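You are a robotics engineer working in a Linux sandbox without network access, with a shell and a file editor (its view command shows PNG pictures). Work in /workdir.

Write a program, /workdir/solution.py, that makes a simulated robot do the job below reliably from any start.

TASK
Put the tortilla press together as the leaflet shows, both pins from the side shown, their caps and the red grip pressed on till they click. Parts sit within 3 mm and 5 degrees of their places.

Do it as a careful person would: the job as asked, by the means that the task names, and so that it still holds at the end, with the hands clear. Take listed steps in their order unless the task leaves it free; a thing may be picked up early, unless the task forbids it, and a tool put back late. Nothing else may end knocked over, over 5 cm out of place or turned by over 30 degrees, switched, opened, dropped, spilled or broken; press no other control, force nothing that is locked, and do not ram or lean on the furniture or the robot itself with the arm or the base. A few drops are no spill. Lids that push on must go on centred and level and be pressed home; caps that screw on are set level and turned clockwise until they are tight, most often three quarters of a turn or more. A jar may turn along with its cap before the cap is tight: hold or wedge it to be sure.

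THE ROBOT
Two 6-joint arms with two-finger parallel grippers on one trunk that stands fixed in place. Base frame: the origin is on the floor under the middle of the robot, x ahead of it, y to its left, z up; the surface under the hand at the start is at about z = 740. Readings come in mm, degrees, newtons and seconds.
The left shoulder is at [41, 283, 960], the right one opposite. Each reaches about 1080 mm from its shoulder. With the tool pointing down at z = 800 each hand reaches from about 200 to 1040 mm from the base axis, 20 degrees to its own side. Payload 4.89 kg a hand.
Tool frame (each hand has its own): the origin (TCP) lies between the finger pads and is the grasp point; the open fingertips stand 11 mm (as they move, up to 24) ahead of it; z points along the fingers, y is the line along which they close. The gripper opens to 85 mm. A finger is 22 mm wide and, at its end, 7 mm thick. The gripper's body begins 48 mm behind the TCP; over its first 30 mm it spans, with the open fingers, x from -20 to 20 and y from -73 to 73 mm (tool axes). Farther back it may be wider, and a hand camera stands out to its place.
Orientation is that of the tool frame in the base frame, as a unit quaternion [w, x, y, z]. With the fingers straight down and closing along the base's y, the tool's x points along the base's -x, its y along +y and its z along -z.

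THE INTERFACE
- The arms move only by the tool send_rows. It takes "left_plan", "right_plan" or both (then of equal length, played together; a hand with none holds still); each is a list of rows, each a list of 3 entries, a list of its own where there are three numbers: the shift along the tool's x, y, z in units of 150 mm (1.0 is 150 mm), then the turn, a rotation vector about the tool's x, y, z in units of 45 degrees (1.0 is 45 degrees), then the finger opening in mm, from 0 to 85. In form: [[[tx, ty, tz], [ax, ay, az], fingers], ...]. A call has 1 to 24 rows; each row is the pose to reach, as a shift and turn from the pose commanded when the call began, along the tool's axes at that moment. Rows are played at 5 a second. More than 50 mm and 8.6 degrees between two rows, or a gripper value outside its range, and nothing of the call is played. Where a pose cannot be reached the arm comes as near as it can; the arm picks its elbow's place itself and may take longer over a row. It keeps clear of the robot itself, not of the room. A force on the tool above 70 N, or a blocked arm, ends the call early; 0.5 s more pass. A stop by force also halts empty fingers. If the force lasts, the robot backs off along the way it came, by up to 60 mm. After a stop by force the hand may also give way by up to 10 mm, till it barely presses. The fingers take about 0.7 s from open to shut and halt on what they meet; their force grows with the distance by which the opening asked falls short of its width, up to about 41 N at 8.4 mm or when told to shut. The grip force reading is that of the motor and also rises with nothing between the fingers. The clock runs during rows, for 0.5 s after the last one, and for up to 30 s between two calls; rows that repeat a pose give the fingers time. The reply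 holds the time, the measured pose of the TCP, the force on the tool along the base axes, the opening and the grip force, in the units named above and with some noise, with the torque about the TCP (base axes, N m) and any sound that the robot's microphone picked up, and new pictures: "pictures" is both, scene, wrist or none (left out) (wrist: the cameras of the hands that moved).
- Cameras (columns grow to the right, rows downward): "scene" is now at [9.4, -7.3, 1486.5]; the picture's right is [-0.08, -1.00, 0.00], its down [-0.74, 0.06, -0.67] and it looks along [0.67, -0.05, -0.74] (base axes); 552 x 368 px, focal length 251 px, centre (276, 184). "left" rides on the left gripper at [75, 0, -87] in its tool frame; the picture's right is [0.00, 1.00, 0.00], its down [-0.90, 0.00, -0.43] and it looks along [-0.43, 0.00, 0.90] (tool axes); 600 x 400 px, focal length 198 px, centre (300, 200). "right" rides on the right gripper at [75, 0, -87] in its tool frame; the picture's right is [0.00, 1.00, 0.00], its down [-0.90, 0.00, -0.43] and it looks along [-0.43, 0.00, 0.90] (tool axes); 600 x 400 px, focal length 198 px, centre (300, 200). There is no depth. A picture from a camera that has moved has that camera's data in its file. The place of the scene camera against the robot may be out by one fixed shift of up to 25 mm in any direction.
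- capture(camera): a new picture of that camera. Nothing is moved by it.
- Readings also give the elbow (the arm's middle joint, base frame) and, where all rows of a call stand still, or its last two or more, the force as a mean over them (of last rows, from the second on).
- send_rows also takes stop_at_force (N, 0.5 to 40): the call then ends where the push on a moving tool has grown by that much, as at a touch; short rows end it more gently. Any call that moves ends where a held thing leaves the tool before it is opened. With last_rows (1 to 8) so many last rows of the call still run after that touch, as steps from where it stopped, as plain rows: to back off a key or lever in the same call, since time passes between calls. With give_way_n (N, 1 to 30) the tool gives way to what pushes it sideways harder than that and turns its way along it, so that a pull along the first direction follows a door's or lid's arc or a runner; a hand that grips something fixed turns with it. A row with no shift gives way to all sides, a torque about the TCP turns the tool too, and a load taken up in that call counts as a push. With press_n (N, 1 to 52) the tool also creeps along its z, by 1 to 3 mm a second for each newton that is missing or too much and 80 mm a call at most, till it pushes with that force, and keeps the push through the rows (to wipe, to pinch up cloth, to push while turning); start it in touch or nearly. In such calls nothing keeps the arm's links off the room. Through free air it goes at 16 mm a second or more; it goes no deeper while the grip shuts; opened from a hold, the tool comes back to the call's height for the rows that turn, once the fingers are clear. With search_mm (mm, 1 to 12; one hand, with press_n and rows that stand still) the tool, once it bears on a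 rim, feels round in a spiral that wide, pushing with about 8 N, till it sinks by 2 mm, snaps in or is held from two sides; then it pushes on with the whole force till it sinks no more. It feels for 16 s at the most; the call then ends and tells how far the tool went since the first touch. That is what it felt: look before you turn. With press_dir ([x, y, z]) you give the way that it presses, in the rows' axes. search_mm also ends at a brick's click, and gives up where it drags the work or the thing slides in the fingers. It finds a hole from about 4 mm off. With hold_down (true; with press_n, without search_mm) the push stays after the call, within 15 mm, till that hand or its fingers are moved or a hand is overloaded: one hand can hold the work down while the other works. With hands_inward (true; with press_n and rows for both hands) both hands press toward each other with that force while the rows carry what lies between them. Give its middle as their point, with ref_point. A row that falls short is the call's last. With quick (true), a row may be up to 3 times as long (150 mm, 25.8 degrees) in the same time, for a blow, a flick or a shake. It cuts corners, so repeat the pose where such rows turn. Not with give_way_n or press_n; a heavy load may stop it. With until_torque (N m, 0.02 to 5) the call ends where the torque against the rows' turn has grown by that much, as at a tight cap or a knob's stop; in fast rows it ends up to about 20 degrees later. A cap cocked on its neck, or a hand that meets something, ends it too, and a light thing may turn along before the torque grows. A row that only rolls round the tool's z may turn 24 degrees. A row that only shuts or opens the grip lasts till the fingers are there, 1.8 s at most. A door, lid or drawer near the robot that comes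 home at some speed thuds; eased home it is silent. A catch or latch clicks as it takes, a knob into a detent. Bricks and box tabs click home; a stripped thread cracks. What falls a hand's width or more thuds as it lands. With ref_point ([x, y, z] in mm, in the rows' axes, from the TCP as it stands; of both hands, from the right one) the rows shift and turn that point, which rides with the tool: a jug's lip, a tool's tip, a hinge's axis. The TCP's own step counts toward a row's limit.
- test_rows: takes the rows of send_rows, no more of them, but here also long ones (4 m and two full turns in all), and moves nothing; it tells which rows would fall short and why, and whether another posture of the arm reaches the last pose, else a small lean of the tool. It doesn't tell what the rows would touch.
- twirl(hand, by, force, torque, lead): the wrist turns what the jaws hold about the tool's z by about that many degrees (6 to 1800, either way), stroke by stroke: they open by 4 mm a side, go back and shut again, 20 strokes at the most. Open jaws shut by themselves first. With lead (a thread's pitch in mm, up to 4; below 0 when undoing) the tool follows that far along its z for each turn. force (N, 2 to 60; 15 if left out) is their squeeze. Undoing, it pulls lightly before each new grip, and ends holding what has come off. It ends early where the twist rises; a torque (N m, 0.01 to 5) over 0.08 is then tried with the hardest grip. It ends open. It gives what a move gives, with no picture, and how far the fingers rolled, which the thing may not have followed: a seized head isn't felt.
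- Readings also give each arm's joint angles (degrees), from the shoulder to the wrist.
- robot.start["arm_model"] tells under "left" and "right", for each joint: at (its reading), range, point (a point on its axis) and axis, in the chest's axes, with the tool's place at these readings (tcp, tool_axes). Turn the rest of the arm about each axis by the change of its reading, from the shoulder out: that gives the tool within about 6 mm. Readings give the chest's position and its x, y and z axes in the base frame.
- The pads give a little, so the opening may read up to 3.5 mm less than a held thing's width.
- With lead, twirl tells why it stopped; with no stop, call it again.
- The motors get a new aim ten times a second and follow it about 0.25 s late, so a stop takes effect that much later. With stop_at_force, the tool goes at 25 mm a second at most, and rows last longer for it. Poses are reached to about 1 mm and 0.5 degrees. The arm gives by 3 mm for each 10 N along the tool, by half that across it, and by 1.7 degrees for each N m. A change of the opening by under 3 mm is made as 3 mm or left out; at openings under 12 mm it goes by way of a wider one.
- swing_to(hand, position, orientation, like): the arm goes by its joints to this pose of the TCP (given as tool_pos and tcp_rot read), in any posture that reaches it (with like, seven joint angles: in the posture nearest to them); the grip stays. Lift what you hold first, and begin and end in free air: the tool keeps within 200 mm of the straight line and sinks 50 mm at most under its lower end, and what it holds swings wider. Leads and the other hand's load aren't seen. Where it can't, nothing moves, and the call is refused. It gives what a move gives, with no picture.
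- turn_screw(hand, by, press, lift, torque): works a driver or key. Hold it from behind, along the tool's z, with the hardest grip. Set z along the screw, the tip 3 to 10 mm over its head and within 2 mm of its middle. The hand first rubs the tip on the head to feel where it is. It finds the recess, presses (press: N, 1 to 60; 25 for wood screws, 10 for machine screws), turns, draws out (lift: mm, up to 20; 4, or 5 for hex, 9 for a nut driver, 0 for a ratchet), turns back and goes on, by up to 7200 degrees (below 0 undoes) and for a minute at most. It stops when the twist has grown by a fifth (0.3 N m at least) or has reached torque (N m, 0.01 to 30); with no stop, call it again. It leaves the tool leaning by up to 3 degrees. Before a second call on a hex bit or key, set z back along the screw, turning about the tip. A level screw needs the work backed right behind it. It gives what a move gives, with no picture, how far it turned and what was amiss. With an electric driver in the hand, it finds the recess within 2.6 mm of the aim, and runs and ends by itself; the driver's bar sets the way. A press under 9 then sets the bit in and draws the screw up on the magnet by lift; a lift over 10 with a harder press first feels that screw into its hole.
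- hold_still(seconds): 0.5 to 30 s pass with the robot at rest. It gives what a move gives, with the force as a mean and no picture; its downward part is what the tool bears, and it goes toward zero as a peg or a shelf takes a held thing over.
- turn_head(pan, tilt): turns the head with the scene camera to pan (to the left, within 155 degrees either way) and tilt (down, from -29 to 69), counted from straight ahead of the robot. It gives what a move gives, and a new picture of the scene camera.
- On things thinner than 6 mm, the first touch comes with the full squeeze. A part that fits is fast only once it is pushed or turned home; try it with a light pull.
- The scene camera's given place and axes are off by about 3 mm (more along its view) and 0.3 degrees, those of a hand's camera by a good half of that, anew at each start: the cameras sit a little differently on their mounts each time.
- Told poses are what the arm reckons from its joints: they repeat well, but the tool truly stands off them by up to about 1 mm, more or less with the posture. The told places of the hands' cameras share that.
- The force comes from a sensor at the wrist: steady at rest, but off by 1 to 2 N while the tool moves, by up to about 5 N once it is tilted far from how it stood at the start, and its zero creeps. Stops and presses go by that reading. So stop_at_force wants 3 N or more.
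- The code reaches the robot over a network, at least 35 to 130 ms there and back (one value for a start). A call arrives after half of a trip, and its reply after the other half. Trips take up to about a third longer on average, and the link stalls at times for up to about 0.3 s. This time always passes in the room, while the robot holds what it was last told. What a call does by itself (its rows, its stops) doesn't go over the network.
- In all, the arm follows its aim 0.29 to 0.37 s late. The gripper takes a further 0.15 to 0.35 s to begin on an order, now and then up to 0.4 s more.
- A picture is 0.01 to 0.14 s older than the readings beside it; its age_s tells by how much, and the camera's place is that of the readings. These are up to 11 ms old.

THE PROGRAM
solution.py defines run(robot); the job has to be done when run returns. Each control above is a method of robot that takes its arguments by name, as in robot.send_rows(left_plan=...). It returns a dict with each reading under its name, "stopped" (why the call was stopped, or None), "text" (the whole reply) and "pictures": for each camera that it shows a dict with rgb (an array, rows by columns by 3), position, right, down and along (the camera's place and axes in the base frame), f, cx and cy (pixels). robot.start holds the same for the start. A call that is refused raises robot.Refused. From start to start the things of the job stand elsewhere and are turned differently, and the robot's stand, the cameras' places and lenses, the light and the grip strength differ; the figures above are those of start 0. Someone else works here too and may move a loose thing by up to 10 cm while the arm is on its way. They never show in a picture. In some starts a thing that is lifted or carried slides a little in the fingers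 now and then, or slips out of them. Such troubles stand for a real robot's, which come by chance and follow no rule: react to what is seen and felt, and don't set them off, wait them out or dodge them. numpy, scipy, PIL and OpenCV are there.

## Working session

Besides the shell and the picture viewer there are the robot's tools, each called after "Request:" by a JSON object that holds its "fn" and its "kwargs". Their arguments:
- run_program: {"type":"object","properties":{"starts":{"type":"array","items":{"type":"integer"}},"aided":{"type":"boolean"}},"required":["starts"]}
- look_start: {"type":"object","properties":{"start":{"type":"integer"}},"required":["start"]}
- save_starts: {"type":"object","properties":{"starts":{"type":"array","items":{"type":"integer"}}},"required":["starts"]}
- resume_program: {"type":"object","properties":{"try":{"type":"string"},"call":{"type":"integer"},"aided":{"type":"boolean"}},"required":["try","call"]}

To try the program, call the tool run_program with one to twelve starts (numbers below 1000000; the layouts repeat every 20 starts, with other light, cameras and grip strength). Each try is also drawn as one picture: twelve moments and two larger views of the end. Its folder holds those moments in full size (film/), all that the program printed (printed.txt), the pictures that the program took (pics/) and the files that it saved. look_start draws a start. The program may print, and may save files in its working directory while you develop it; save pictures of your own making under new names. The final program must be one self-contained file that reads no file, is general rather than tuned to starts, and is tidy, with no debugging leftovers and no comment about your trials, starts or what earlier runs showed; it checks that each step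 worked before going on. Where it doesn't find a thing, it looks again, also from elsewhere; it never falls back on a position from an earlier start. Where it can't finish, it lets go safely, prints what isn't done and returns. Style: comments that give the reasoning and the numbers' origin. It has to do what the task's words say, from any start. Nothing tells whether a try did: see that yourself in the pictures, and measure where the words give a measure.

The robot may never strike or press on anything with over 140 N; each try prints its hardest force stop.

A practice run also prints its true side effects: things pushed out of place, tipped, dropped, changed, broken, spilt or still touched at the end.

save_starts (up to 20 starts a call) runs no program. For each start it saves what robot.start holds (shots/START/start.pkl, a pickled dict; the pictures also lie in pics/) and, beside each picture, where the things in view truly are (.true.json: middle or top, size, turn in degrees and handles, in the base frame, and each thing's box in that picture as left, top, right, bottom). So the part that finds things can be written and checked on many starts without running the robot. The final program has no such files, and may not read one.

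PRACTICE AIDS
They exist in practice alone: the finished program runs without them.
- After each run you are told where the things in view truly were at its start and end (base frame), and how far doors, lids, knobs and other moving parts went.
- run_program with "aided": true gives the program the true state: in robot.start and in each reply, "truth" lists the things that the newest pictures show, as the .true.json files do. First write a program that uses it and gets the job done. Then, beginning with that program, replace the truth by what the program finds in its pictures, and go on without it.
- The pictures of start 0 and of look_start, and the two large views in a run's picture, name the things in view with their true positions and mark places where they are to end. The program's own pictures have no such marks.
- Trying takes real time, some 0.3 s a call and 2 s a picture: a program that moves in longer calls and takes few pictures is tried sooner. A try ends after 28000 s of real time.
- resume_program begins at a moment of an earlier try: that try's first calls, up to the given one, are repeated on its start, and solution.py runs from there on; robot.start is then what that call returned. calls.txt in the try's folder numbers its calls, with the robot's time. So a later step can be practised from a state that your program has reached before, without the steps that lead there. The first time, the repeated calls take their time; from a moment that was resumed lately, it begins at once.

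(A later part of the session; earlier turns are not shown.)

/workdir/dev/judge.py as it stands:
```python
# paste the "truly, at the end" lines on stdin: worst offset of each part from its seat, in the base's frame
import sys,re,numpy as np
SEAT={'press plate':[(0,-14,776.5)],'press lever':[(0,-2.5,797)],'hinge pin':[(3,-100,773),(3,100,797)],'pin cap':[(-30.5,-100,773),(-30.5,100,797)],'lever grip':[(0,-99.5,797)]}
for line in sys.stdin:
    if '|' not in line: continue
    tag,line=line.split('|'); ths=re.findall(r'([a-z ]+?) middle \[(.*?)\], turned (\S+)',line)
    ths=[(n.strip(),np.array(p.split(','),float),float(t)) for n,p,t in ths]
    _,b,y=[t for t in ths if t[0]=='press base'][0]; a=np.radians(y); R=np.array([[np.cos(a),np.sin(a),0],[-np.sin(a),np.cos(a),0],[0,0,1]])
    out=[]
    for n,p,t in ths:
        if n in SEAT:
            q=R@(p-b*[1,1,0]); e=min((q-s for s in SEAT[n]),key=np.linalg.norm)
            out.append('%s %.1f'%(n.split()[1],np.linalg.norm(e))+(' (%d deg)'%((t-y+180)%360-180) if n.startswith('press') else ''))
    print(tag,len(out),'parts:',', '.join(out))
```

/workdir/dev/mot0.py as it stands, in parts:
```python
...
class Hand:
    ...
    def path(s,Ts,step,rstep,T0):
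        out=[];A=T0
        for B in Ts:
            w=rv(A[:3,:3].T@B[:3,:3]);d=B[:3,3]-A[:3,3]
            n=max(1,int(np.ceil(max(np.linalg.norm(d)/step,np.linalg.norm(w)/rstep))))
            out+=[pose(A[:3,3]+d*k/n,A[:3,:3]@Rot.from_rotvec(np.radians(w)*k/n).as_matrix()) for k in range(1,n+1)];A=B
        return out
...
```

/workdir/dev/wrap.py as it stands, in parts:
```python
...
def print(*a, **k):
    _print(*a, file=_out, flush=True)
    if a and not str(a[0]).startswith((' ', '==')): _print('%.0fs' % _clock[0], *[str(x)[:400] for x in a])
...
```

View /workdir/runs/053_start127/film.png

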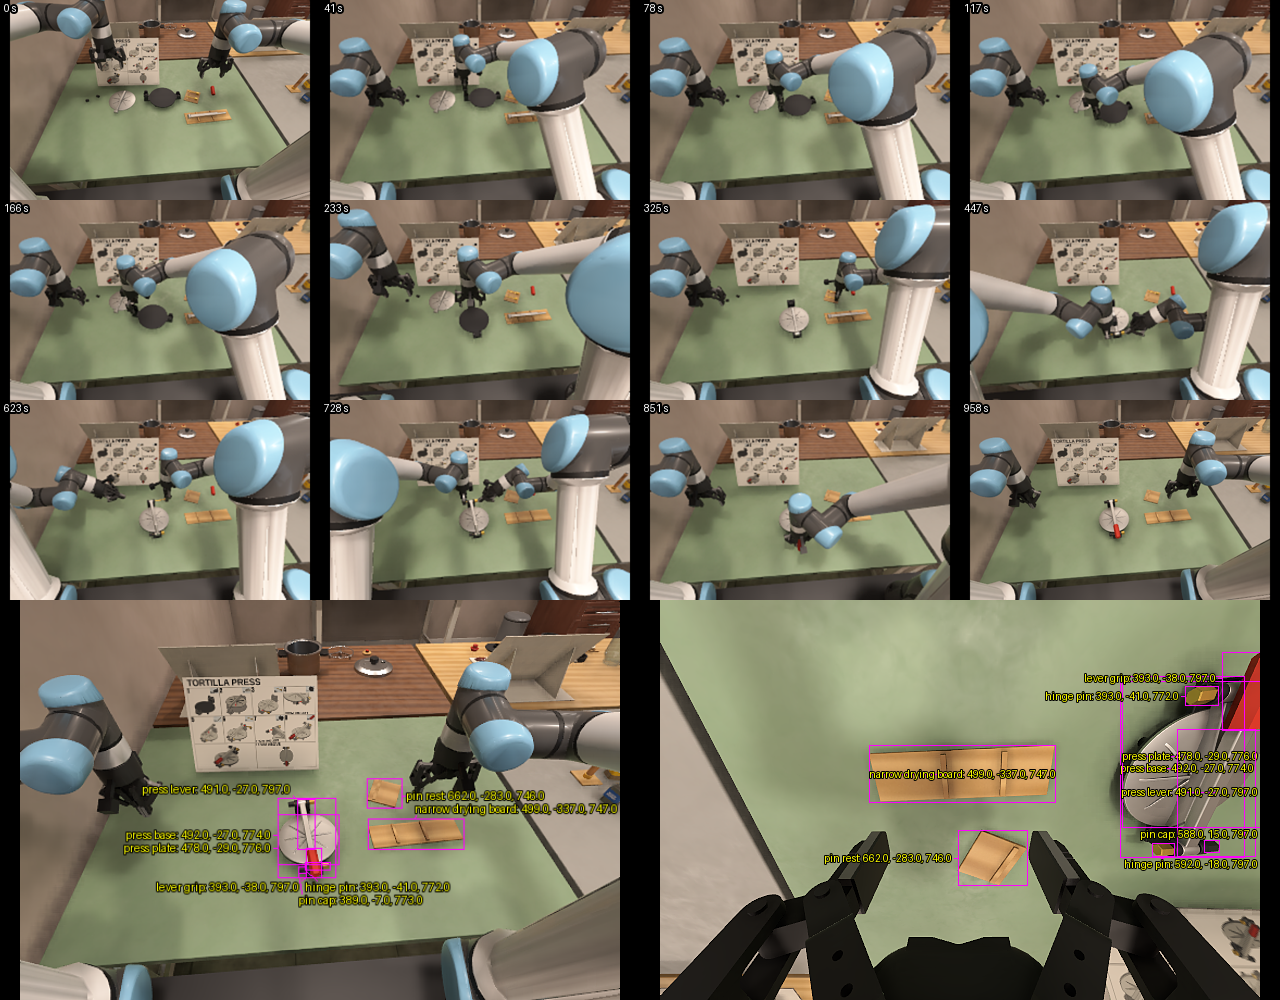

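```bash
cd /workdir && python - <<'E'
import numpy as np
# base xy, yaw; low pin, tall pin, low cap, tall cap
D={116:((476,23),-87,(377,17),(577,25),(375,50),(575,59)),
117:((478,-88),-84,(379,-101),(578,-79),(375,-68),(574,-46)),
118:((523,18),-83,(424,4),(623,27),(420,37),(619,61)),
119:((477,-83),-93,(377,-79),(577,-91),(379,-46),(579,-57)),
120:((545,-11),-88,(446,-17),(646,-9),(445,16),(645,25)),
121:((537,-28),-83,(438,-41),(637,-18),(434,-8),(633,15)),
122:((543,-9),-86,(444,-19),(644,-3),(441,15),(641,30)),
123:((542,-7),-93,(442,-4),(642,-14),(444,30),(644,20)),
124:((522,-23),-86,(423,-31),(623,-19),(420,2),(621,15)),
125:((536,-24),-86,(437,-33),(637,-20),(435,1),(635,14)),
126:((507,39),-94,(407,44),(607,29),(410,78),(610,63)),
127:((492,-27),-83,(393,-41),(592,-18),(389,-7),(588,15))}
L=[]
for b,y,*p in D.values():
    a=np.radians(y);R=np.array([[np.cos(a),np.sin(a)],[-np.sin(a),np.cos(a)]])
    L.append((np.array(p)-b)@R.T)
L=np.array(L);print('mean',L.mean(0).round(2).tolist());print('sd',L.std(0).round(2).tolist())
print('sd expected from rounding alone, along the pin: %.2f'%np.sqrt(2/12+(100*np.radians(1))**2/12))
from PIL import Image
import glob
ims=[Image.open(f).crop((20,600,620,1000)).crop((150,150,470,330)).resize((480,270)) for f in sorted(glob.glob('runs/053_*/film.png'))]
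W=Image.new('RGB',(1440,1080))
for i,m in enumerate(ims): W.paste(m,(i%3*480,i//3*270))
W.save('tmp/ends_053.png')
E
```

```text
mean [[1.84, -99.69], [2.48, 100.65], [-31.71, -99.71], [-31.31, 100.72]]
sd [[0.7, 0.35], [0.78, 0.34], [0.63, 0.39], [0.68, 0.45]]
sd expected from rounding alone, along the pin: 0.65
```

View /workdir/tmp/ends_053.png

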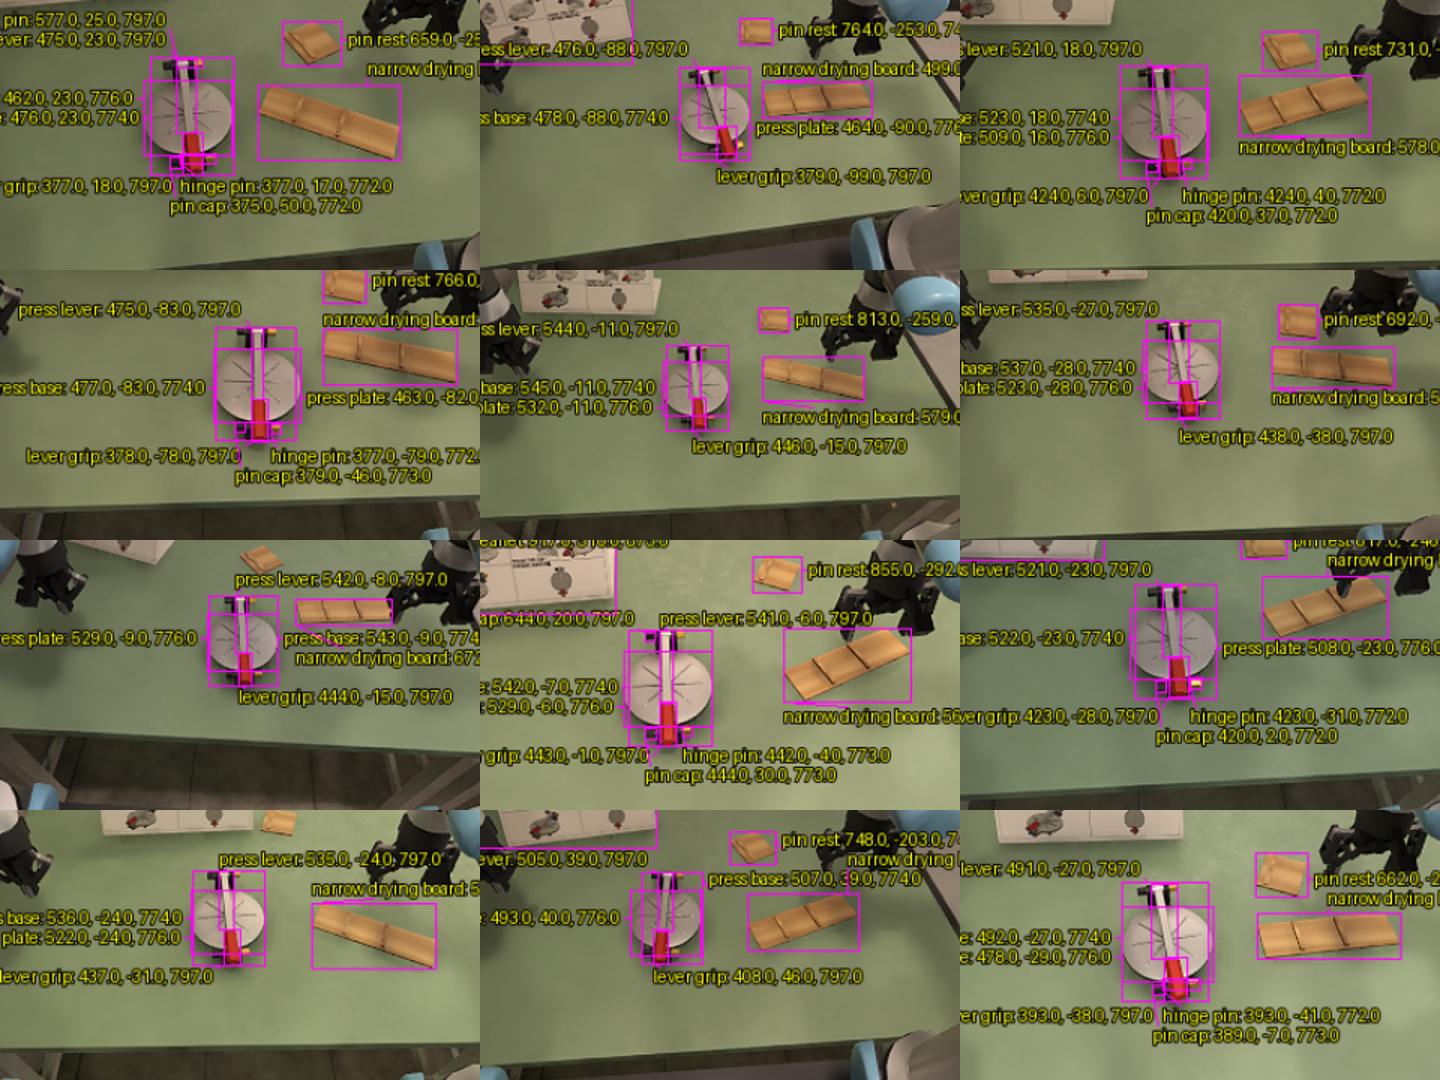

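Request:
{"fn": "run_program", "kwargs": {"starts": [128,129,130,131,132,133,134,135,5018,6025,7042,8069]}}

```text
start 128: the program ran to its end; ended at 865 s after 449 calls; force stops 0; side effects: none; picture: runs/054_start128/film.png
truly, at the start (base frame, mm): press base middle [623.0, -3.0, 774.0], turned 92.0 degrees; press plate middle [556.0, 234.0, 753.0], turned -27.0 degrees; press lever middle [558.0, -278.0, 762.0], turned -19.0 degrees; hinge pin middle [725.0, -195.0, 755.0], turned -63.0 degrees; hinge pin middle [770.0, -172.0, 755.0], turned -63.0 degrees; lever grip middle [728.0, -300.0, 752.0], turned -174.0 degrees; pin cap middle [708.0, 312.0, 748.0], turned 112.0 degrees; pin cap middle [734.0, 270.0, 748.0], turned 66.0 degrees; narrow drying board middle [555.0, -285.0, 747.0], turned -109.0 degrees; pin rest middle [748.0, -183.0, 746.0], turned -63.0 degrees; instruction leaflet middle [890.0, 163.0, 873.0], turned -85.0 degrees
truly, at the end (base frame, mm): press base middle [507.0, 11.0, 774.0], turned -95.0 degrees; press plate middle [493.0, 13.0, 776.0], turned -96.0 degrees; press lever middle [505.0, 12.0, 797.0], turned -95.0 degrees; hinge pin middle [407.0, 18.0, 772.0], turned 176.0 degrees; hinge pin middle [607.0, -1.0, 797.0], turned 175.0 degrees; lever grip middle [408.0, 21.0, 797.0], turned -44.0 degrees; pin cap middle [410.0, 52.0, 772.0], turned -8.0 degrees; pin cap middle [610.0, 33.0, 797.0], turned 175.0 degrees; narrow drying board middle [555.0, -285.0, 747.0], turned -109.0 degrees; pin rest middle [748.0, -183.0, 746.0], turned -63.0 degrees
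The press is put together.

start 129: the program ran to its end; ended at 876 s after 458 calls; force stops 0; side effects: none; picture: runs/054_start129/film.png
truly, at the start (base frame, mm): press base middle [618.0, -39.0, 774.0], turned 65.0 degrees; press plate middle [748.0, 201.0, 753.0], turned -82.0 degrees; press lever middle [649.0, -374.0, 762.0], turned -6.0 degrees; hinge pin middle [820.0, -196.0, 755.0], turned -127.0 degrees; hinge pin middle [860.0, -226.0, 755.0], turned -127.0 degrees; lever grip middle [921.0, -341.0, 752.0], turned 176.0 degrees; pin cap middle [567.0, 311.0, 748.0], turned 63.0 degrees; pin cap middle [890.0, 336.0, 748.0], turned 63.0 degrees; narrow drying board middle [648.0, -381.0, 747.0], turned -96.0 degrees
truly, at the end (base frame, mm): press base middle [536.0, -6.0, 774.0], turned -88.0 degrees; press plate middle [523.0, -7.0, 776.0], turned -88.0 degrees; press lever middle [535.0, -6.0, 797.0], turned -87.0 degrees; hinge pin middle [637.0, -4.0, 797.0], turned -177.0 degrees; hinge pin middle [437.0, -13.0, 773.0], turned -165.0 degrees; lever grip middle [437.0, -10.0, 797.0], turned -7.0 degrees; pin cap middle [435.0, 21.0, 773.0], turned -177.0 degrees; pin cap middle [635.0, 29.0, 797.0], turned -174.0 degrees; narrow drying board middle [648.0, -381.0, 747.0], turned -96.0 degrees; pin rest middle [840.0, -211.0, 746.0], turned -127.0 degrees
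The press is put together.

start 130: the program ran to its end; ended at 1015 s after 511 calls; force stops 0; side effects: none; picture: runs/054_start130/film.png
truly, at the start (base frame, mm): press base middle [853.0, -111.0, 774.0], turned 97.0 degrees; press plate middle [743.0, 179.0, 753.0], turned -43.0 degrees; press lever middle [565.0, -262.0, 762.0], turned 13.0 degrees; hinge pin middle [790.0, -276.0, 755.0], turned -106.0 degrees; hinge pin middle [838.0, -290.0, 755.0], turned -106.0 degrees; lever grip middle [714.0, -419.0, 752.0], turned 161.0 degrees; pin cap middle [710.0, 351.0, 748.0], turned 63.0 degrees; pin cap middle [874.0, 337.0, 748.0], turned 73.0 degrees; narrow drying board middle [567.0, -269.0, 747.0], turned -77.0 degrees; pin rest middle [814.0, -283.0, 746.0], turned -106.0 degrees
truly, at the end (base frame, mm): press base middle [536.0, 38.0, 774.0], turned -94.0 degrees; press plate middle [523.0, 39.0, 776.0], turned -94.0 degrees; press lever middle [535.0, 39.0, 797.0], turned -94.0 degrees; hinge pin middle [437.0, 43.0, 773.0], turned -171.0 degrees; hinge pin middle [636.0, 29.0, 797.0], turned 177.0 degrees; lever grip middle [437.0, 46.0, 797.0], turned 42.0 degrees; pin cap middle [439.0, 76.0, 773.0], turned -6.0 degrees; pin cap middle [639.0, 62.0, 797.0], turned -172.0 degrees; narrow drying board middle [567.0, -269.0, 747.0], turned -77.0 degrees; pin rest middle [814.0, -283.0, 746.0], turned -106.0 degrees
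The press is put together.

start 131: the program ran to its end; ended at 792 s after 397 calls; force stops 0; side effects: none; picture: runs/054_start131/film.png
truly, at the start (base frame, mm): press base middle [581.0, -6.0, 774.0], turned -103.0 degrees; press plate middle [617.0, 251.0, 753.0], turned -165.0 degrees; press lever middle [538.0, -260.0, 762.0], turned 21.0 degrees; hinge pin middle [767.0, -174.0, 755.0], turned -89.0 degrees; hinge pin middle [817.0, -173.0, 755.0], turned -89.0 degrees; lever grip middle [760.0, -333.0, 752.0], turned 168.0 degrees; pin cap middle [490.0, 454.0, 748.0], turned 66.0 degrees; pin cap middle [703.0, 409.0, 748.0], turned 64.0 degrees; instruction leaflet middle [869.0, 275.0, 873.0], turned -86.0 degrees; narrow drying board middle [540.0, -267.0, 747.0], turned -69.0 degrees; pin rest middle [792.0, -174.0, 746.0], turned -89.0 degrees
truly, at the end (base frame, mm): press base middle [512.0, 21.0, 774.0], turned -94.0 degrees; press plate middle [498.0, 22.0, 776.0], turned -94.0 degrees; press lever middle [510.0, 22.0, 797.0], turned -94.0 degrees; hinge pin middle [412.0, 26.0, 773.0], turned -169.0 degrees; hinge pin middle [612.0, 12.0, 797.0], turned -4.0 degrees; lever grip middle [413.0, 28.0, 797.0], turned -31.0 degrees; pin cap middle [415.0, 60.0, 773.0], turned 177.0 degrees; pin cap middle [614.0, 45.0, 797.0], turned -5.0 degrees; narrow drying board middle [540.0, -267.0, 747.0], turned -69.0 degrees; instruction leaflet middle [869.0, 275.0, 873.0], turned -86.0 degrees; pin rest middle [792.0, -174.0, 746.0], turned -89.0 degrees
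The press is put together.

start 132: the program ran to its end; ended at 856 s after 457 calls; force stops 0; side effects: none; picture: runs/054_start132/film.png
truly, at the start (base frame, mm): press base middle [609.0, -49.0, 774.0], turned 83.0 degrees; press plate middle [533.0, 183.0, 753.0], turned 0.0 degrees; press lever middle [597.0, -315.0, 762.0], turned -26.0 degrees; hinge pin middle [766.0, -261.0, 755.0], turned -94.0 degrees; hinge pin middle [816.0, -265.0, 755.0], turned -94.0 degrees; lever grip middle [836.0, -375.0, 752.0], turned 170.0 degrees; pin cap middle [525.0, 315.0, 748.0], turned 57.0 degrees; pin cap middle [815.0, 297.0, 748.0], turned 68.0 degrees; narrow drying board middle [594.0, -322.0, 747.0], turned -116.0 degrees; pin rest middle [791.0, -263.0, 746.0], turned -94.0 degrees; instruction leaflet middle [971.0, 328.0, 873.0], turned -98.0 degrees
truly, at the end (base frame, mm): press base middle [506.0, -86.0, 774.0], turned -84.0 degrees; press plate middle [493.0, -87.0, 776.0], turned -85.0 degrees; press lever middle [505.0, -86.0, 797.0], turned -84.0 degrees; hinge pin middle [407.0, -98.0, 773.0], turned -157.0 degrees; hinge pin middle [606.0, -79.0, 797.0], turned -174.0 degrees; lever grip middle [407.0, -95.0, 797.0], turned -2.0 degrees; pin cap middle [404.0, -65.0, 773.0], turned 4.0 degrees; pin cap middle [603.0, -45.0, 797.0], turned -173.0 degrees; narrow drying board middle [594.0, -322.0, 747.0], turned -116.0 degrees; pin rest middle [792.0, -263.0, 746.0], turned -94.0 degrees
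The press is put together.

start 133: the program ran to its end; ended at 878 s after 456 calls; force stops 0; side effects: none; picture: runs/054_start133/film.png
truly, at the start (base frame, mm): press base middle [757.0, -91.0, 774.0], turned -81.0 degrees; press plate middle [769.0, 170.0, 753.0], turned 39.0 degrees; press lever middle [541.0, -308.0, 762.0], turned -9.0 degrees; hinge pin middle [816.0, -265.0, 755.0], turned -102.0 degrees; hinge pin middle [865.0, -275.0, 755.0], turned -102.0 degrees; lever grip middle [694.0, -368.0, 752.0], turned -160.0 degrees; pin cap middle [717.0, 333.0, 748.0], turned 59.0 degrees; pin cap middle [816.0, 332.0, 748.0], turned 56.0 degrees; narrow drying board middle [540.0, -315.0, 747.0], turned -99.0 degrees; pin rest middle [841.0, -270.0, 746.0], turned -102.0 degrees
truly, at the end (base frame, mm): press base middle [538.0, -6.0, 774.0], turned -93.0 degrees; press plate middle [524.0, -6.0, 776.0], turned -93.0 degrees; press lever middle [537.0, -6.0, 797.0], turned -93.0 degrees; hinge pin middle [438.0, -4.0, 772.0], turned 179.0 degrees; hinge pin middle [638.0, -14.0, 797.0], turned 178.0 degrees; lever grip middle [439.0, -2.0, 797.0], turned -31.0 degrees; pin cap middle [640.0, 20.0, 797.0], turned -175.0 degrees; pin cap middle [440.0, 30.0, 772.0], turned -3.0 degrees; narrow drying board middle [540.0, -315.0, 747.0], turned -99.0 degrees; pin rest middle [841.0, -270.0, 746.0], turned -102.0 degrees
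Looking again: the fingers missed the base.
The press is put together.

start 134: the program ran to its end; ended at 1042 s after 525 calls; force stops 0; side effects: none; picture: runs/054_start134/film.png
truly, at the start (base frame, mm): press base middle [639.0, 80.0, 774.0], turned 88.0 degrees; press plate middle [572.0, 308.0, 753.0], turned 87.0 degrees; press lever middle [513.0, -199.0, 762.0], turned 34.0 degrees; hinge pin middle [723.0, -93.0, 755.0], turned -123.0 degrees; hinge pin middle [765.0, -120.0, 755.0], turned -123.0 degrees; lever grip middle [883.0, -221.0, 752.0], turned -162.0 degrees; pin cap middle [621.0, 472.0, 748.0], turned 98.0 degrees; pin cap middle [718.0, 411.0, 748.0], turned 68.0 degrees; narrow drying board middle [517.0, -205.0, 747.0], turned -56.0 degrees; instruction leaflet middle [939.0, 226.0, 873.0], turned -109.0 degrees; pin rest middle [744.0, -107.0, 746.0], turned -123.0 degrees
truly, at the end (base frame, mm): press base middle [475.0, 70.0, 774.0], turned -87.0 degrees; press plate middle [461.0, 69.0, 776.0], turned -87.0 degrees; press lever middle [473.0, 68.0, 797.0], turned 93.0 degrees; hinge pin middle [375.0, 63.0, 772.0], turned -177.0 degrees; hinge pin middle [575.0, 72.0, 797.0], turned -177.0 degrees; lever grip middle [376.0, 63.0, 797.0], turned -7.0 degrees; pin cap middle [574.0, 106.0, 797.0], turned -177.0 degrees; pin cap middle [373.0, 96.0, 772.0], turned -177.0 degrees; narrow drying board middle [517.0, -205.0, 747.0], turned -56.0 degrees; pin rest middle [744.0, -107.0, 746.0], turned -123.0 degrees
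Looking again: the lever slipped out of the fingers.
The press is put together.

start 135: the program ran to its end; ended at 802 s after 409 calls; force stops 0; side effects: none; picture: runs/054_start135/film.png
truly, at the start (base frame, mm): press base middle [649.0, -34.0, 774.0], turned -112.0 degrees; press plate middle [594.0, 218.0, 753.0], turned 92.0 degrees; press lever middle [472.0, -323.0, 762.0], turned -11.0 degrees; hinge pin middle [650.0, -261.0, 755.0], turned -75.0 degrees; hinge pin middle [698.0, -248.0, 755.0], turned -75.0 degrees; lever grip middle [660.0, -364.0, 752.0], turned 155.0 degrees; pin cap middle [603.0, 352.0, 748.0], turned 75.0 degrees; pin cap middle [672.0, 348.0, 748.0], turned 107.0 degrees; narrow drying board middle [470.0, -331.0, 747.0], turned -101.0 degrees; pin rest middle [674.0, -254.0, 746.0], turned -75.0 degrees; instruction leaflet middle [931.0, 219.0, 873.0], turned -86.0 degrees
truly, at the end (base frame, mm): press base middle [521.0, -9.0, 774.0], turned -94.0 degrees; press plate middle [508.0, -8.0, 776.0], turned -94.0 degrees; press lever middle [520.0, -9.0, 797.0], turned -94.0 degrees; hinge pin middle [421.0, -4.0, 773.0], turned -171.0 degrees; hinge pin middle [621.0, -19.0, 797.0], turned 176.0 degrees; lever grip middle [422.0, -2.0, 797.0], turned -51.0 degrees; pin cap middle [424.0, 30.0, 773.0], turned -23.0 degrees; pin cap middle [624.0, 15.0, 797.0], turned 176.0 degrees; narrow drying board middle [471.0, -331.0, 747.0], turned -101.0 degrees; pin rest middle [674.0, -254.0, 746.0], turned -75.0 degrees
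The press is put together.

start 5018: the program ran to its end; ended at 907 s after 479 calls; force stops 0; side effects: none; picture: runs/054_start5018/film.png
truly, at the start (base frame, mm): press base middle [711.0, -11.0, 774.0], turned 90.0 degrees; press plate middle [677.0, 204.0, 753.0], turned -13.0 degrees; press lever middle [576.0, -260.0, 762.0], turned 17.0 degrees; hinge pin middle [706.0, -268.0, 755.0], turned -74.0 degrees; hinge pin middle [755.0, -254.0, 755.0], turned -74.0 degrees; lever grip middle [733.0, -348.0, 752.0], turned -177.0 degrees; pin cap middle [516.0, 308.0, 748.0], turned 81.0 degrees; pin cap middle [703.0, 397.0, 748.0], turned 92.0 degrees; narrow drying board middle [578.0, -267.0, 747.0], turned -73.0 degrees; pin rest middle [731.0, -261.0, 746.0], turned -74.0 degrees; instruction leaflet middle [927.0, 357.0, 873.0], turned -92.0 degrees
truly, at the end (base frame, mm): press base middle [522.0, 8.0, 774.0], turned -86.0 degrees; press plate middle [509.0, 7.0, 776.0], turned -87.0 degrees; press lever middle [521.0, 8.0, 797.0], turned -86.0 degrees; hinge pin middle [423.0, -1.0, 772.0], turned -173.0 degrees; hinge pin middle [623.0, 12.0, 797.0], turned -175.0 degrees; lever grip middle [423.0, 2.0, 797.0], turned -14.0 degrees; pin cap middle [621.0, 46.0, 797.0], turned -173.0 degrees; pin cap middle [421.0, 33.0, 772.0], turned -7.0 degrees; narrow drying board middle [578.0, -267.0, 747.0], turned -73.0 degrees; pin rest middle [731.0, -261.0, 746.0], turned -74.0 degrees
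Looking again: the fingers missed the base.
The press is put together.

start 6025: the program ran to its end; ended at 963 s after 504 calls; force stops 0; side effects: none; picture: runs/054_start6025/film.png
truly, at the start (base frame, mm): press base middle [622.0, -87.0, 774.0], turned 73.0 degrees; press plate middle [712.0, 161.0, 753.0], turned -165.0 degrees; press lever middle [507.0, -344.0, 762.0], turned -25.0 degrees; hinge pin middle [871.0, -173.0, 755.0], turned -105.0 degrees; hinge pin middle [920.0, -186.0, 755.0], turned -105.0 degrees; lever grip middle [786.0, -377.0, 752.0], turned 149.0 degrees; pin cap middle [528.0, 271.0, 748.0], turned 60.0 degrees; pin cap middle [587.0, 368.0, 748.0], turned 69.0 degrees; narrow drying board middle [504.0, -351.0, 747.0], turned -115.0 degrees
truly, at the end (base frame, mm): press base middle [522.0, -10.0, 774.0], turned -85.0 degrees; press plate middle [508.0, -10.0, 776.0], turned -85.0 degrees; press lever middle [520.0, -10.0, 797.0], turned -85.0 degrees; hinge pin middle [422.0, -20.0, 773.0], turned -175.0 degrees; hinge pin middle [622.0, -4.0, 797.0], turned -174.0 degrees; lever grip middle [423.0, -18.0, 797.0], turned 4.0 degrees; pin cap middle [619.0, 29.0, 797.0], turned -174.0 degrees; pin cap middle [420.0, 13.0, 773.0], turned -174.0 degrees; narrow drying board middle [504.0, -351.0, 747.0], turned -115.0 degrees
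Looking again: the fingers missed the base.
The press is put together.

start 7042: the program ran to its end; ended at 761 s after 382 calls; force stops 0; side effects: none; picture: runs/054_start7042/film.png
truly, at the start (base frame, mm): press base middle [588.0, 11.0, 774.0], turned -78.0 degrees; press plate middle [609.0, 243.0, 753.0], turned -101.0 degrees; press lever middle [671.0, -276.0, 762.0], turned 6.0 degrees; hinge pin middle [842.0, -74.0, 755.0], turned -54.0 degrees; hinge pin middle [882.0, -45.0, 755.0], turned -54.0 degrees; lever grip middle [906.0, -266.0, 752.0], turned 175.0 degrees; pin cap middle [559.0, 396.0, 748.0], turned 122.0 degrees; pin cap middle [675.0, 440.0, 748.0], turned 127.0 degrees; narrow drying board middle [672.0, -283.0, 747.0], turned -84.0 degrees; pin rest middle [862.0, -60.0, 746.0], turned -54.0 degrees; instruction leaflet middle [981.0, 419.0, 873.0], turned -109.0 degrees
truly, at the end (base frame, mm): press base middle [536.0, 3.0, 774.0], turned -88.0 degrees; press plate middle [522.0, 3.0, 776.0], turned -88.0 degrees; press lever middle [534.0, 5.0, 797.0], turned -88.0 degrees; hinge pin middle [436.0, -2.0, 772.0], turned -46.0 degrees; hinge pin middle [636.0, 4.0, 797.0], turned -177.0 degrees; lever grip middle [436.0, 2.0, 797.0], turned 34.0 degrees; pin cap middle [635.0, 38.0, 797.0], turned -174.0 degrees; pin cap middle [435.0, 32.0, 772.0], turned 1.0 degrees; narrow drying board middle [672.0, -283.0, 747.0], turned -84.0 degrees
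The press is put together.

start 8069: the program ran to its end; ended at 988 s after 506 calls; force stops 0; side effects: none; picture: runs/054_start8069/film.png
truly, at the start (base frame, mm): press base middle [618.0, -39.0, 774.0], turned 65.0 degrees; press plate middle [749.0, 201.0, 753.0], turned -82.0 degrees; press lever middle [649.0, -374.0, 762.0], turned -6.0 degrees; hinge pin middle [820.0, -196.0, 755.0], turned -127.0 degrees; hinge pin middle [860.0, -227.0, 755.0], turned -127.0 degrees; lever grip middle [921.0, -341.0, 752.0], turned 176.0 degrees; pin cap middle [567.0, 311.0, 748.0], turned 63.0 degrees; pin cap middle [890.0, 335.0, 748.0], turned 63.0 degrees; narrow drying board middle [648.0, -381.0, 747.0], turned -96.0 degrees; pin rest middle [840.0, -211.0, 746.0], turned -127.0 degrees
truly, at the end (base frame, mm): press base middle [537.0, -7.0, 774.0], turned -87.0 degrees; press plate middle [523.0, -7.0, 776.0], turned -87.0 degrees; press lever middle [535.0, -6.0, 797.0], turned -87.0 degrees; hinge pin middle [637.0, -4.0, 797.0], turned -175.0 degrees; hinge pin middle [437.0, -14.0, 772.0], turned 3.0 degrees; lever grip middle [438.0, -12.0, 797.0], turned 57.0 degrees; pin cap middle [435.0, 19.0, 772.0], turned -177.0 degrees; pin cap middle [636.0, 30.0, 797.0], turned -176.0 degrees; narrow drying board middle [648.0, -381.0, 747.0], turned -96.0 degrees; pin rest middle [840.0, -211.0, 746.0], turned -127.0 degrees
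Looking again: the pin slipped out of the fingers.
The press is put together.
```

```bash
cd /workdir && cmp solution.py tmp/final_v34.py && echo "solution is v34" && python dev/judge.py <<'E'
128|press base middle [507.0, 11.0, 774.0], turned -95.0 degrees; press plate middle [493.0, 13.0, 776.0], turned -96.0 degrees; press lever middle [505.0, 12.0, 797.0], turned -95.0 degrees; hinge pin middle [407.0, 18.0, 772.0], turned 176.0 degrees; hinge pin middle [607.0, -1.0, 797.0], turned 175.0 degrees; lever grip middle [408.0, 21.0, 797.0], turned -44.0 degrees; pin cap middle [410.0, 52.0, 772.0], turned -8.0 degrees; pin cap middle [610.0, 33.0, 797.0], turned 175.0 degrees;
129|press base middle [536.0, -6.0, 774.0], turned -88.0 degrees; press plate middle [523.0, -7.0, 776.0], turned -88.0 degrees; press lever middle [535.0, -6.0, 797.0], turned -87.0 degrees; hinge pin middle [637.0, -4.0, 797.0], turned -177.0 degrees; hinge pin middle [437.0, -13.0, 773.0], turned -165.0 degrees; lever grip middle [437.0, -10.0, 797.0], turned -7.0 degrees; pin cap middle [435.0, 21.0, 773.0], turned -177.0 degrees; pin cap middle [635.0, 29.0, 797.0], turned -174.0 degrees;
130|press base middle [536.0, 38.0, 774.0], turned -94.0 degrees; press plate middle [523.0, 39.0, 776.0], turned -94.0 degrees; press lever middle [535.0, 39.0, 797.0], turned -94.0 degrees; hinge pin middle [437.0, 43.0, 773.0], turned -171.0 degrees; hinge pin middle [636.0, 29.0, 797.0], turned 177.0 degrees; lever grip middle [437.0, 46.0, 797.0], turned 42.0 degrees; pin cap middle [439.0, 76.0, 773.0], turned -6.0 degrees; pin cap middle [639.0, 62.0, 797.0], turned -172.0 degrees;
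131|press base middle [512.0, 21.0, 774.0], turned -94.0 degrees; press plate middle [498.0, 22.0, 776.0], turned -94.0 degrees; press lever middle [510.0, 22.0, 797.0], turned -94.0 degrees; hinge pin middle [412.0, 26.0, 773.0], turned -169.0 degrees; hinge pin middle [612.0, 12.0, 797.0], turned -4.0 degrees; lever grip middle [413.0, 28.0, 797.0], turned -31.0 degrees; pin cap middle [415.0, 60.0, 773.0], turned 177.0 degrees; pin cap middle [614.0, 45.0, 797.0], turned -5.0 degrees;
132|press base middle [506.0, -86.0, 774.0], turned -84.0 degrees; press plate middle [493.0, -87.0, 776.0], turned -85.0 degrees; press lever middle [505.0, -86.0, 797.0], turned -84.0 degrees; hinge pin middle [407.0, -98.0, 773.0], turned -157.0 degrees; hinge pin middle [606.0, -79.0, 797.0], turned -174.0 degrees; lever grip middle [407.0, -95.0, 797.0], turned -2.0 degrees; pin cap middle [404.0, -65.0, 773.0], turned 4.0 degrees; pin cap middle [603.0, -45.0, 797.0], turned -173.0 degrees;
133|press base middle [538.0, -6.0, 774.0], turned -93.0 degrees; press plate middle [524.0, -6.0, 776.0], turned -93.0 degrees; press lever middle [537.0, -6.0, 797.0], turned -93.0 degrees; hinge pin middle [438.0, -4.0, 772.0], turned 179.0 degrees; hinge pin middle [638.0, -14.0, 797.0], turned 178.0 degrees; lever grip middle [439.0, -2.0, 797.0], turned -31.0 degrees; pin cap middle [640.0, 20.0, 797.0], turned -175.0 degrees; pin cap middle [440.0, 30.0, 772.0], turned -3.0 degrees;
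134|press base middle [475.0, 70.0, 774.0], turned -87.0 degrees; press plate middle [461.0, 69.0, 776.0], turned -87.0 degrees; press lever middle [473.0, 68.0, 797.0], turned 93.0 degrees; hinge pin middle [375.0, 63.0, 772.0], turned -177.0 degrees; hinge pin middle [575.0, 72.0, 797.0], turned -177.0 degrees; lever grip middle [376.0, 63.0, 797.0], turned -7.0 degrees; pin cap middle [574.0, 106.0, 797.0], turned -177.0 degrees; pin cap middle [373.0, 96.0, 772.0], turned -177.0 degrees;
135|press base middle [521.0, -9.0, 774.0], turned -94.0 degrees; press plate middle [508.0, -8.0, 776.0], turned -94.0 degrees; press lever middle [520.0, -9.0, 797.0], turned -94.0 degrees; hinge pin middle [421.0, -4.0, 773.0], turned -171.0 degrees; hinge pin middle [621.0, -19.0, 797.0], turned 176.0 degrees; lever grip middle [422.0, -2.0, 797.0], turned -51.0 degrees; pin cap middle [424.0, 30.0, 773.0], turned -23.0 degrees; pin cap middle [624.0, 15.0, 797.0], turned 176.0 degrees;
5018|press base middle [522.0, 8.0, 774.0], turned -86.0 degrees; press plate middle [509.0, 7.0, 776.0], turned -87.0 degrees; press lever middle [521.0, 8.0, 797.0], turned -86.0 degrees; hinge pin middle [423.0, -1.0, 772.0], turned -173.0 degrees; hinge pin middle [623.0, 12.0, 797.0], turned -175.0 degrees; lever grip middle [423.0, 2.0, 797.0], turned -14.0 degrees; pin cap middle [621.0, 46.0, 797.0], turned -173.0 degrees; pin cap middle [421.0, 33.0, 772.0], turned -7.0 degrees;
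6025|press base middle [522.0, -10.0, 774.0], turned -85.0 degrees; press plate middle [508.0, -10.0, 776.0], turned -85.0 degrees; press lever middle [520.0, -10.0, 797.0], turned -85.0 degrees; hinge pin middle [422.0, -20.0, 773.0], turned -175.0 degrees; hinge pin middle [622.0, -4.0, 797.0], turned -174.0 degrees; lever grip middle [423.0, -18.0, 797.0], turned 4.0 degrees; pin cap middle [619.0, 29.0, 797.0], turned -174.0 degrees; pin cap middle [420.0, 13.0, 773.0], turned -174.0 degrees;
7042|press base middle [536.0, 3.0, 774.0], turned -88.0 degrees; press plate middle [522.0, 3.0, 776.0], turned -88.0 degrees; press lever middle [534.0, 5.0, 797.0], turned -88.0 degrees; hinge pin middle [436.0, -2.0, 772.0], turned -46.0 degrees; hinge pin middle [636.0, 4.0, 797.0], turned -177.0 degrees; lever grip middle [436.0, 2.0, 797.0], turned 34.0 degrees; pin cap middle [635.0, 38.0, 797.0], turned -174.0 degrees; pin cap middle [435.0, 32.0, 772.0], turned 1.0 degrees;
8069|press base middle [537.0, -7.0, 774.0], turned -87.0 degrees; press plate middle [523.0, -7.0, 776.0], turned -87.0 degrees; press lever middle [535.0, -6.0, 797.0], turned -87.0 degrees; hinge pin middle [637.0, -4.0, 797.0], turned -175.0 degrees; hinge pin middle [437.0, -14.0, 772.0], turned 3.0 degrees; lever grip middle [438.0, -12.0, 797.0], turned 57.0 degrees; pin cap middle [435.0, 19.0, 772.0], turned -177.0 degrees; pin cap middle [636.0, 30.0, 797.0], turned -176.0 degrees;
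E
ls runs/054_start134/pics | tr '\n' ' '; echo; ls runs/054_start135/pics | tail -8 | tr '\n' ' '
```

```text
solution is v34
128 7 parts: plate 0.9 (-1 deg), lever 0.9 (0 deg), pin 1.6, pin 0.7, grip 1.3, cap 2.1, cap 0.8
129 7 parts: plate 1.2 (0 deg), lever 1.5 (1 deg), pin 1.8, pin 1.0, grip 0.7, cap 0.0, cap 1.0
130 7 parts: plate 1.1 (0 deg), lever 1.7 (0 deg), pin 1.4, pin 1.1, grip 1.1, cap 0.9, cap 1.2
131 7 parts: plate 0.5 (0 deg), lever 1.0 (0 deg), pin 1.0, pin 1.1, grip 0.3, cap 1.7, cap 0.6
132 7 parts: plate 1.1 (-1 deg), lever 1.5 (0 deg), pin 1.4, pin 0.5, grip 1.4, cap 1.3, cap 0.8
133 7 parts: plate 0.9 (0 deg), lever 1.5 (0 deg), pin 1.0, pin 0.4, grip 1.3, cap 0.9, cap 1.1
134 7 parts: plate 0.6 (0 deg), lever 1.9 (-180 deg), pin 1.6, pin 0.2, grip 1.8, cap 0.8, cap 1.4
135 7 parts: plate 1.1 (0 deg), lever 1.5 (0 deg), pin 1.0, pin 0.5, grip 0.3, cap 1.7, cap 1.2
5018 7 parts: plate 1.1 (-1 deg), lever 1.5 (0 deg), pin 1.5, pin 1.0, grip 1.0, cap 1.5, cap 2.0
6025 7 parts: plate 1.3 (0 deg), lever 0.5 (0 deg), pin 1.8, pin 0.3, grip 0.7, cap 0.1, cap 1.4
7042 7 parts: plate 0.7 (0 deg), lever 2.1 (0 deg), pin 1.8, pin 0.5, grip 2.5, cap 1.0, cap 2.2
8069 7 parts: plate 0.9 (0 deg), lever 1.2 (0 deg), pin 0.8, pin 1.6, grip 0.4, cap 1.4, cap 1.5
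000_left.json 000_left.png 000_right.json 000_right.png 000_scene.json 000_scene.png 002_left.json 002_left.png 004_left.json 004_left.png 007_right.json 007_right.png 011_left.json 011_left.png 012_right.json 012_right.png 015_left.json 015_left.png 016_right.json 016_right.png 020_left.json 020_left.png 021_right.json 021_right.png 025_left.json 025_left.png 037_left.json 037_left.png 049_left.json 049_left.png 060_left.json 060_left.png 072_left.json 072_left.png 083_left.json 083_left.png 095_left.json 095_left.png 106_left.json 106_left.png 117_left.json 117_left.png 129_left.json 129_left.png 139_left.json 139_left.png 150_left.json 150_left.png 153_left.json 153_left.png 154_right.json 154_right.png 157_left.json 157_left.png 158_right.json 158_right.png 162_left.json 162_left.png 163_right.json 163_right.png 166_left.json 166_left.png 168_left.json 168_left.png 172_left.json 172_left.png 174_left.json 174_left.png 177_left.json 177_left.png 186_left.json 186_left.png 194_left.json 194_left.png 196_left.json 196_left.png 200_right.json 200_right.png 202_right.json 202_right.png 205_right.json 205_right.png 215_right.json 215_right.png 216_left.json 216_left.png 250_right.json 250_right.png 252_right.json 252_right.png 256_left.json 256_left.png 258_left.json 258_left.png 261_left.json 261_left.png 272_left.json 272_left.png 273_right.json 273_right.png 287_left.json 287_left.png 289_left.json 289_left.png 307_left.json 307_left.png 309_left.json 309_left.png 312_right.json 312_right.png 314_right.json 314_right.png 318_right.json 318_right.png 330_left.json 330_left.png 331_right.json 331_right.png 334_left.json 334_left.png 335_right.json 335_right.png 339_left.json 339_left.png 340_right.json 340_right.png 343_right.json 343_right.png 345_right.json 345_right.png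 348_right.json 348_right.png 350_right.json 350_right.png 354_right.json 354_right.png 370_left.json 370_left.png 378_right.json 378_right.png 380_right.json 380_right.png 383_right.json 383_right.png 386_right.json 386_right.png 389_right.json 389_right.png 398_right.json 398_right.png 399_left.json 399_left.png 433_right.json 433_right.png 435_right.json 435_right.png 438_left.json 438_left.png 440_left.json 440_left.png 443_left.json 443_left.png 454_left.json 454_left.png 455_right.json 455_right.png 469_left.json 469_left.png 471_left.json 471_left.png 485_left.json 485_left.png 487_left.json 487_left.png 500_left.json 500_left.png 502_left.json 502_left.png 505_right.json 505_right.png 507_right.json 507_right.png 510_right.json 510_right.png 520_right.json 520_right.png 521_left.json 521_left.png 551_right.json 551_right.png 553_right.json 553_right.png 575_right.json 575_right.png 577_right.json 577_right.png 
433_right.json 433_right.png 435_right.json 435_right.png 455_right.json 455_right.png 457_right.json 457_right.png 
```

View /workdir/runs/054_start134/film.png

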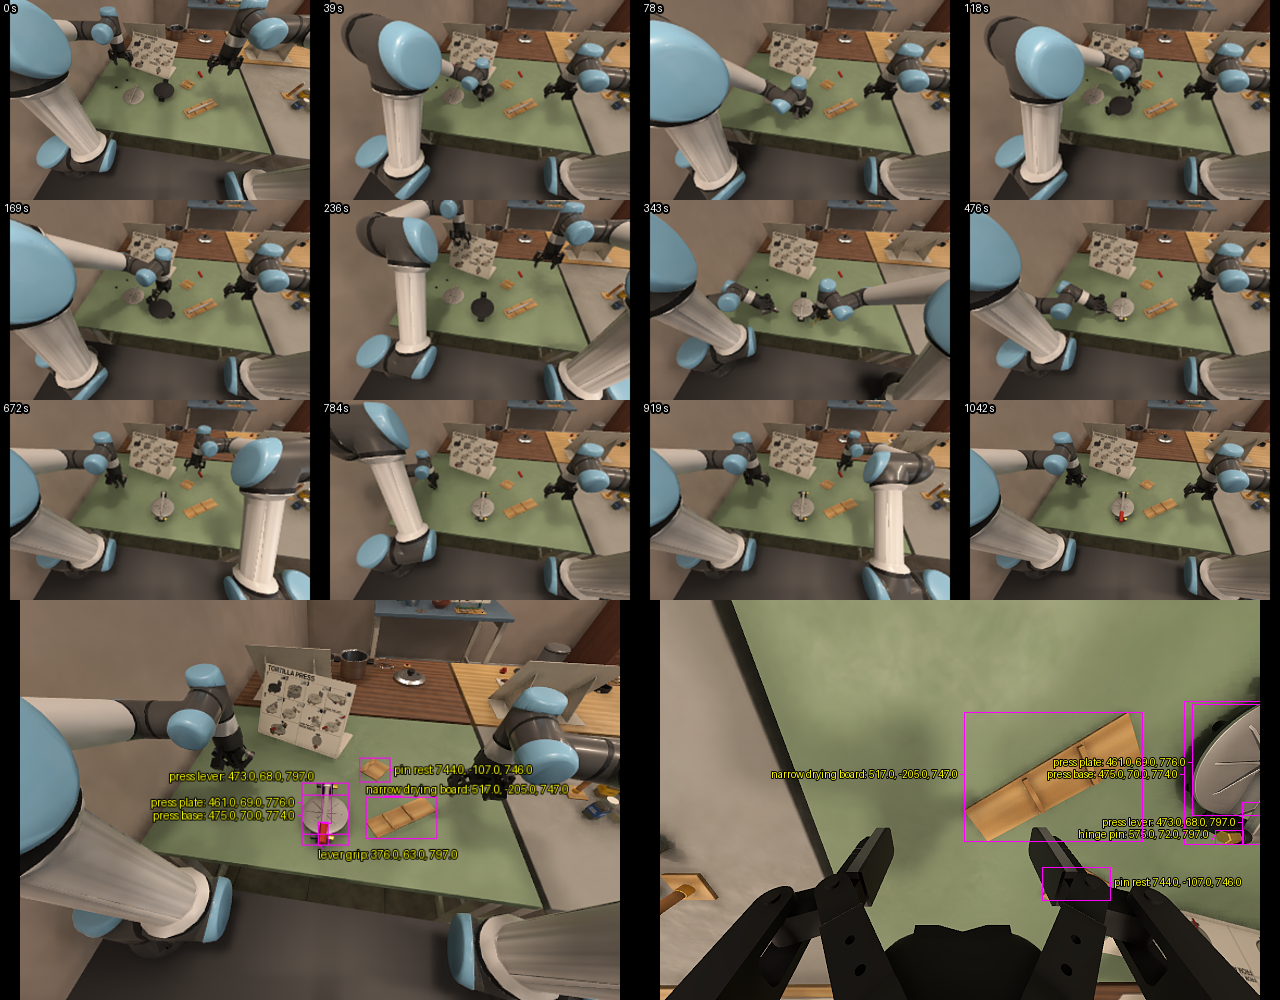

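```bash
cd /workdir && python - <<'E'
from PIL import Image, ImageDraw
import glob
d='runs/054_start134/pics/'
names=[d+n+'.png' for n in ('318_right','354_right','370_left','378_right','380_right')]
# the same inspection in a try without a slip
import os
p=sorted(glob.glob('runs/054_start135/pics/*_right.png'))
print([os.path.basename(x) for x in p])
W=Image.new('RGB',(1800,800))
for i,n in enumerate(names+[p[-12]]):
    m=Image.open(n).convert('RGB'); ImageDraw.Draw(m).text((5,5),n[9:],fill=(255,255,0)); W.paste(m,(i%3*600,i//3*400))
W.save('tmp/l134.png')
E
```

```text
['000_right.png', '004_right.png', '007_right.png', '010_right.png', '015_right.png', '019_right.png', '024_right.png', '028_right.png', '040_right.png', '052_right.png', '064_right.png', '076_right.png', '081_right.png', '086_right.png', '090_right.png', '132_right.png', '134_right.png', '137_right.png', '148_right.png', '184_right.png', '186_right.png', '208_right.png', '248_right.png', '250_right.png', '253_right.png', '262_right.png', '271_right.png', '273_right.png', '276_right.png', '278_right.png', '282_right.png', '291_right.png', '326_right.png', '328_right.png', '349_right.png', '387_right.png', '389_right.png', '392_right.png', '402_right.png', '433_right.png', '435_right.png', '455_right.png', '457_right.png']
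```

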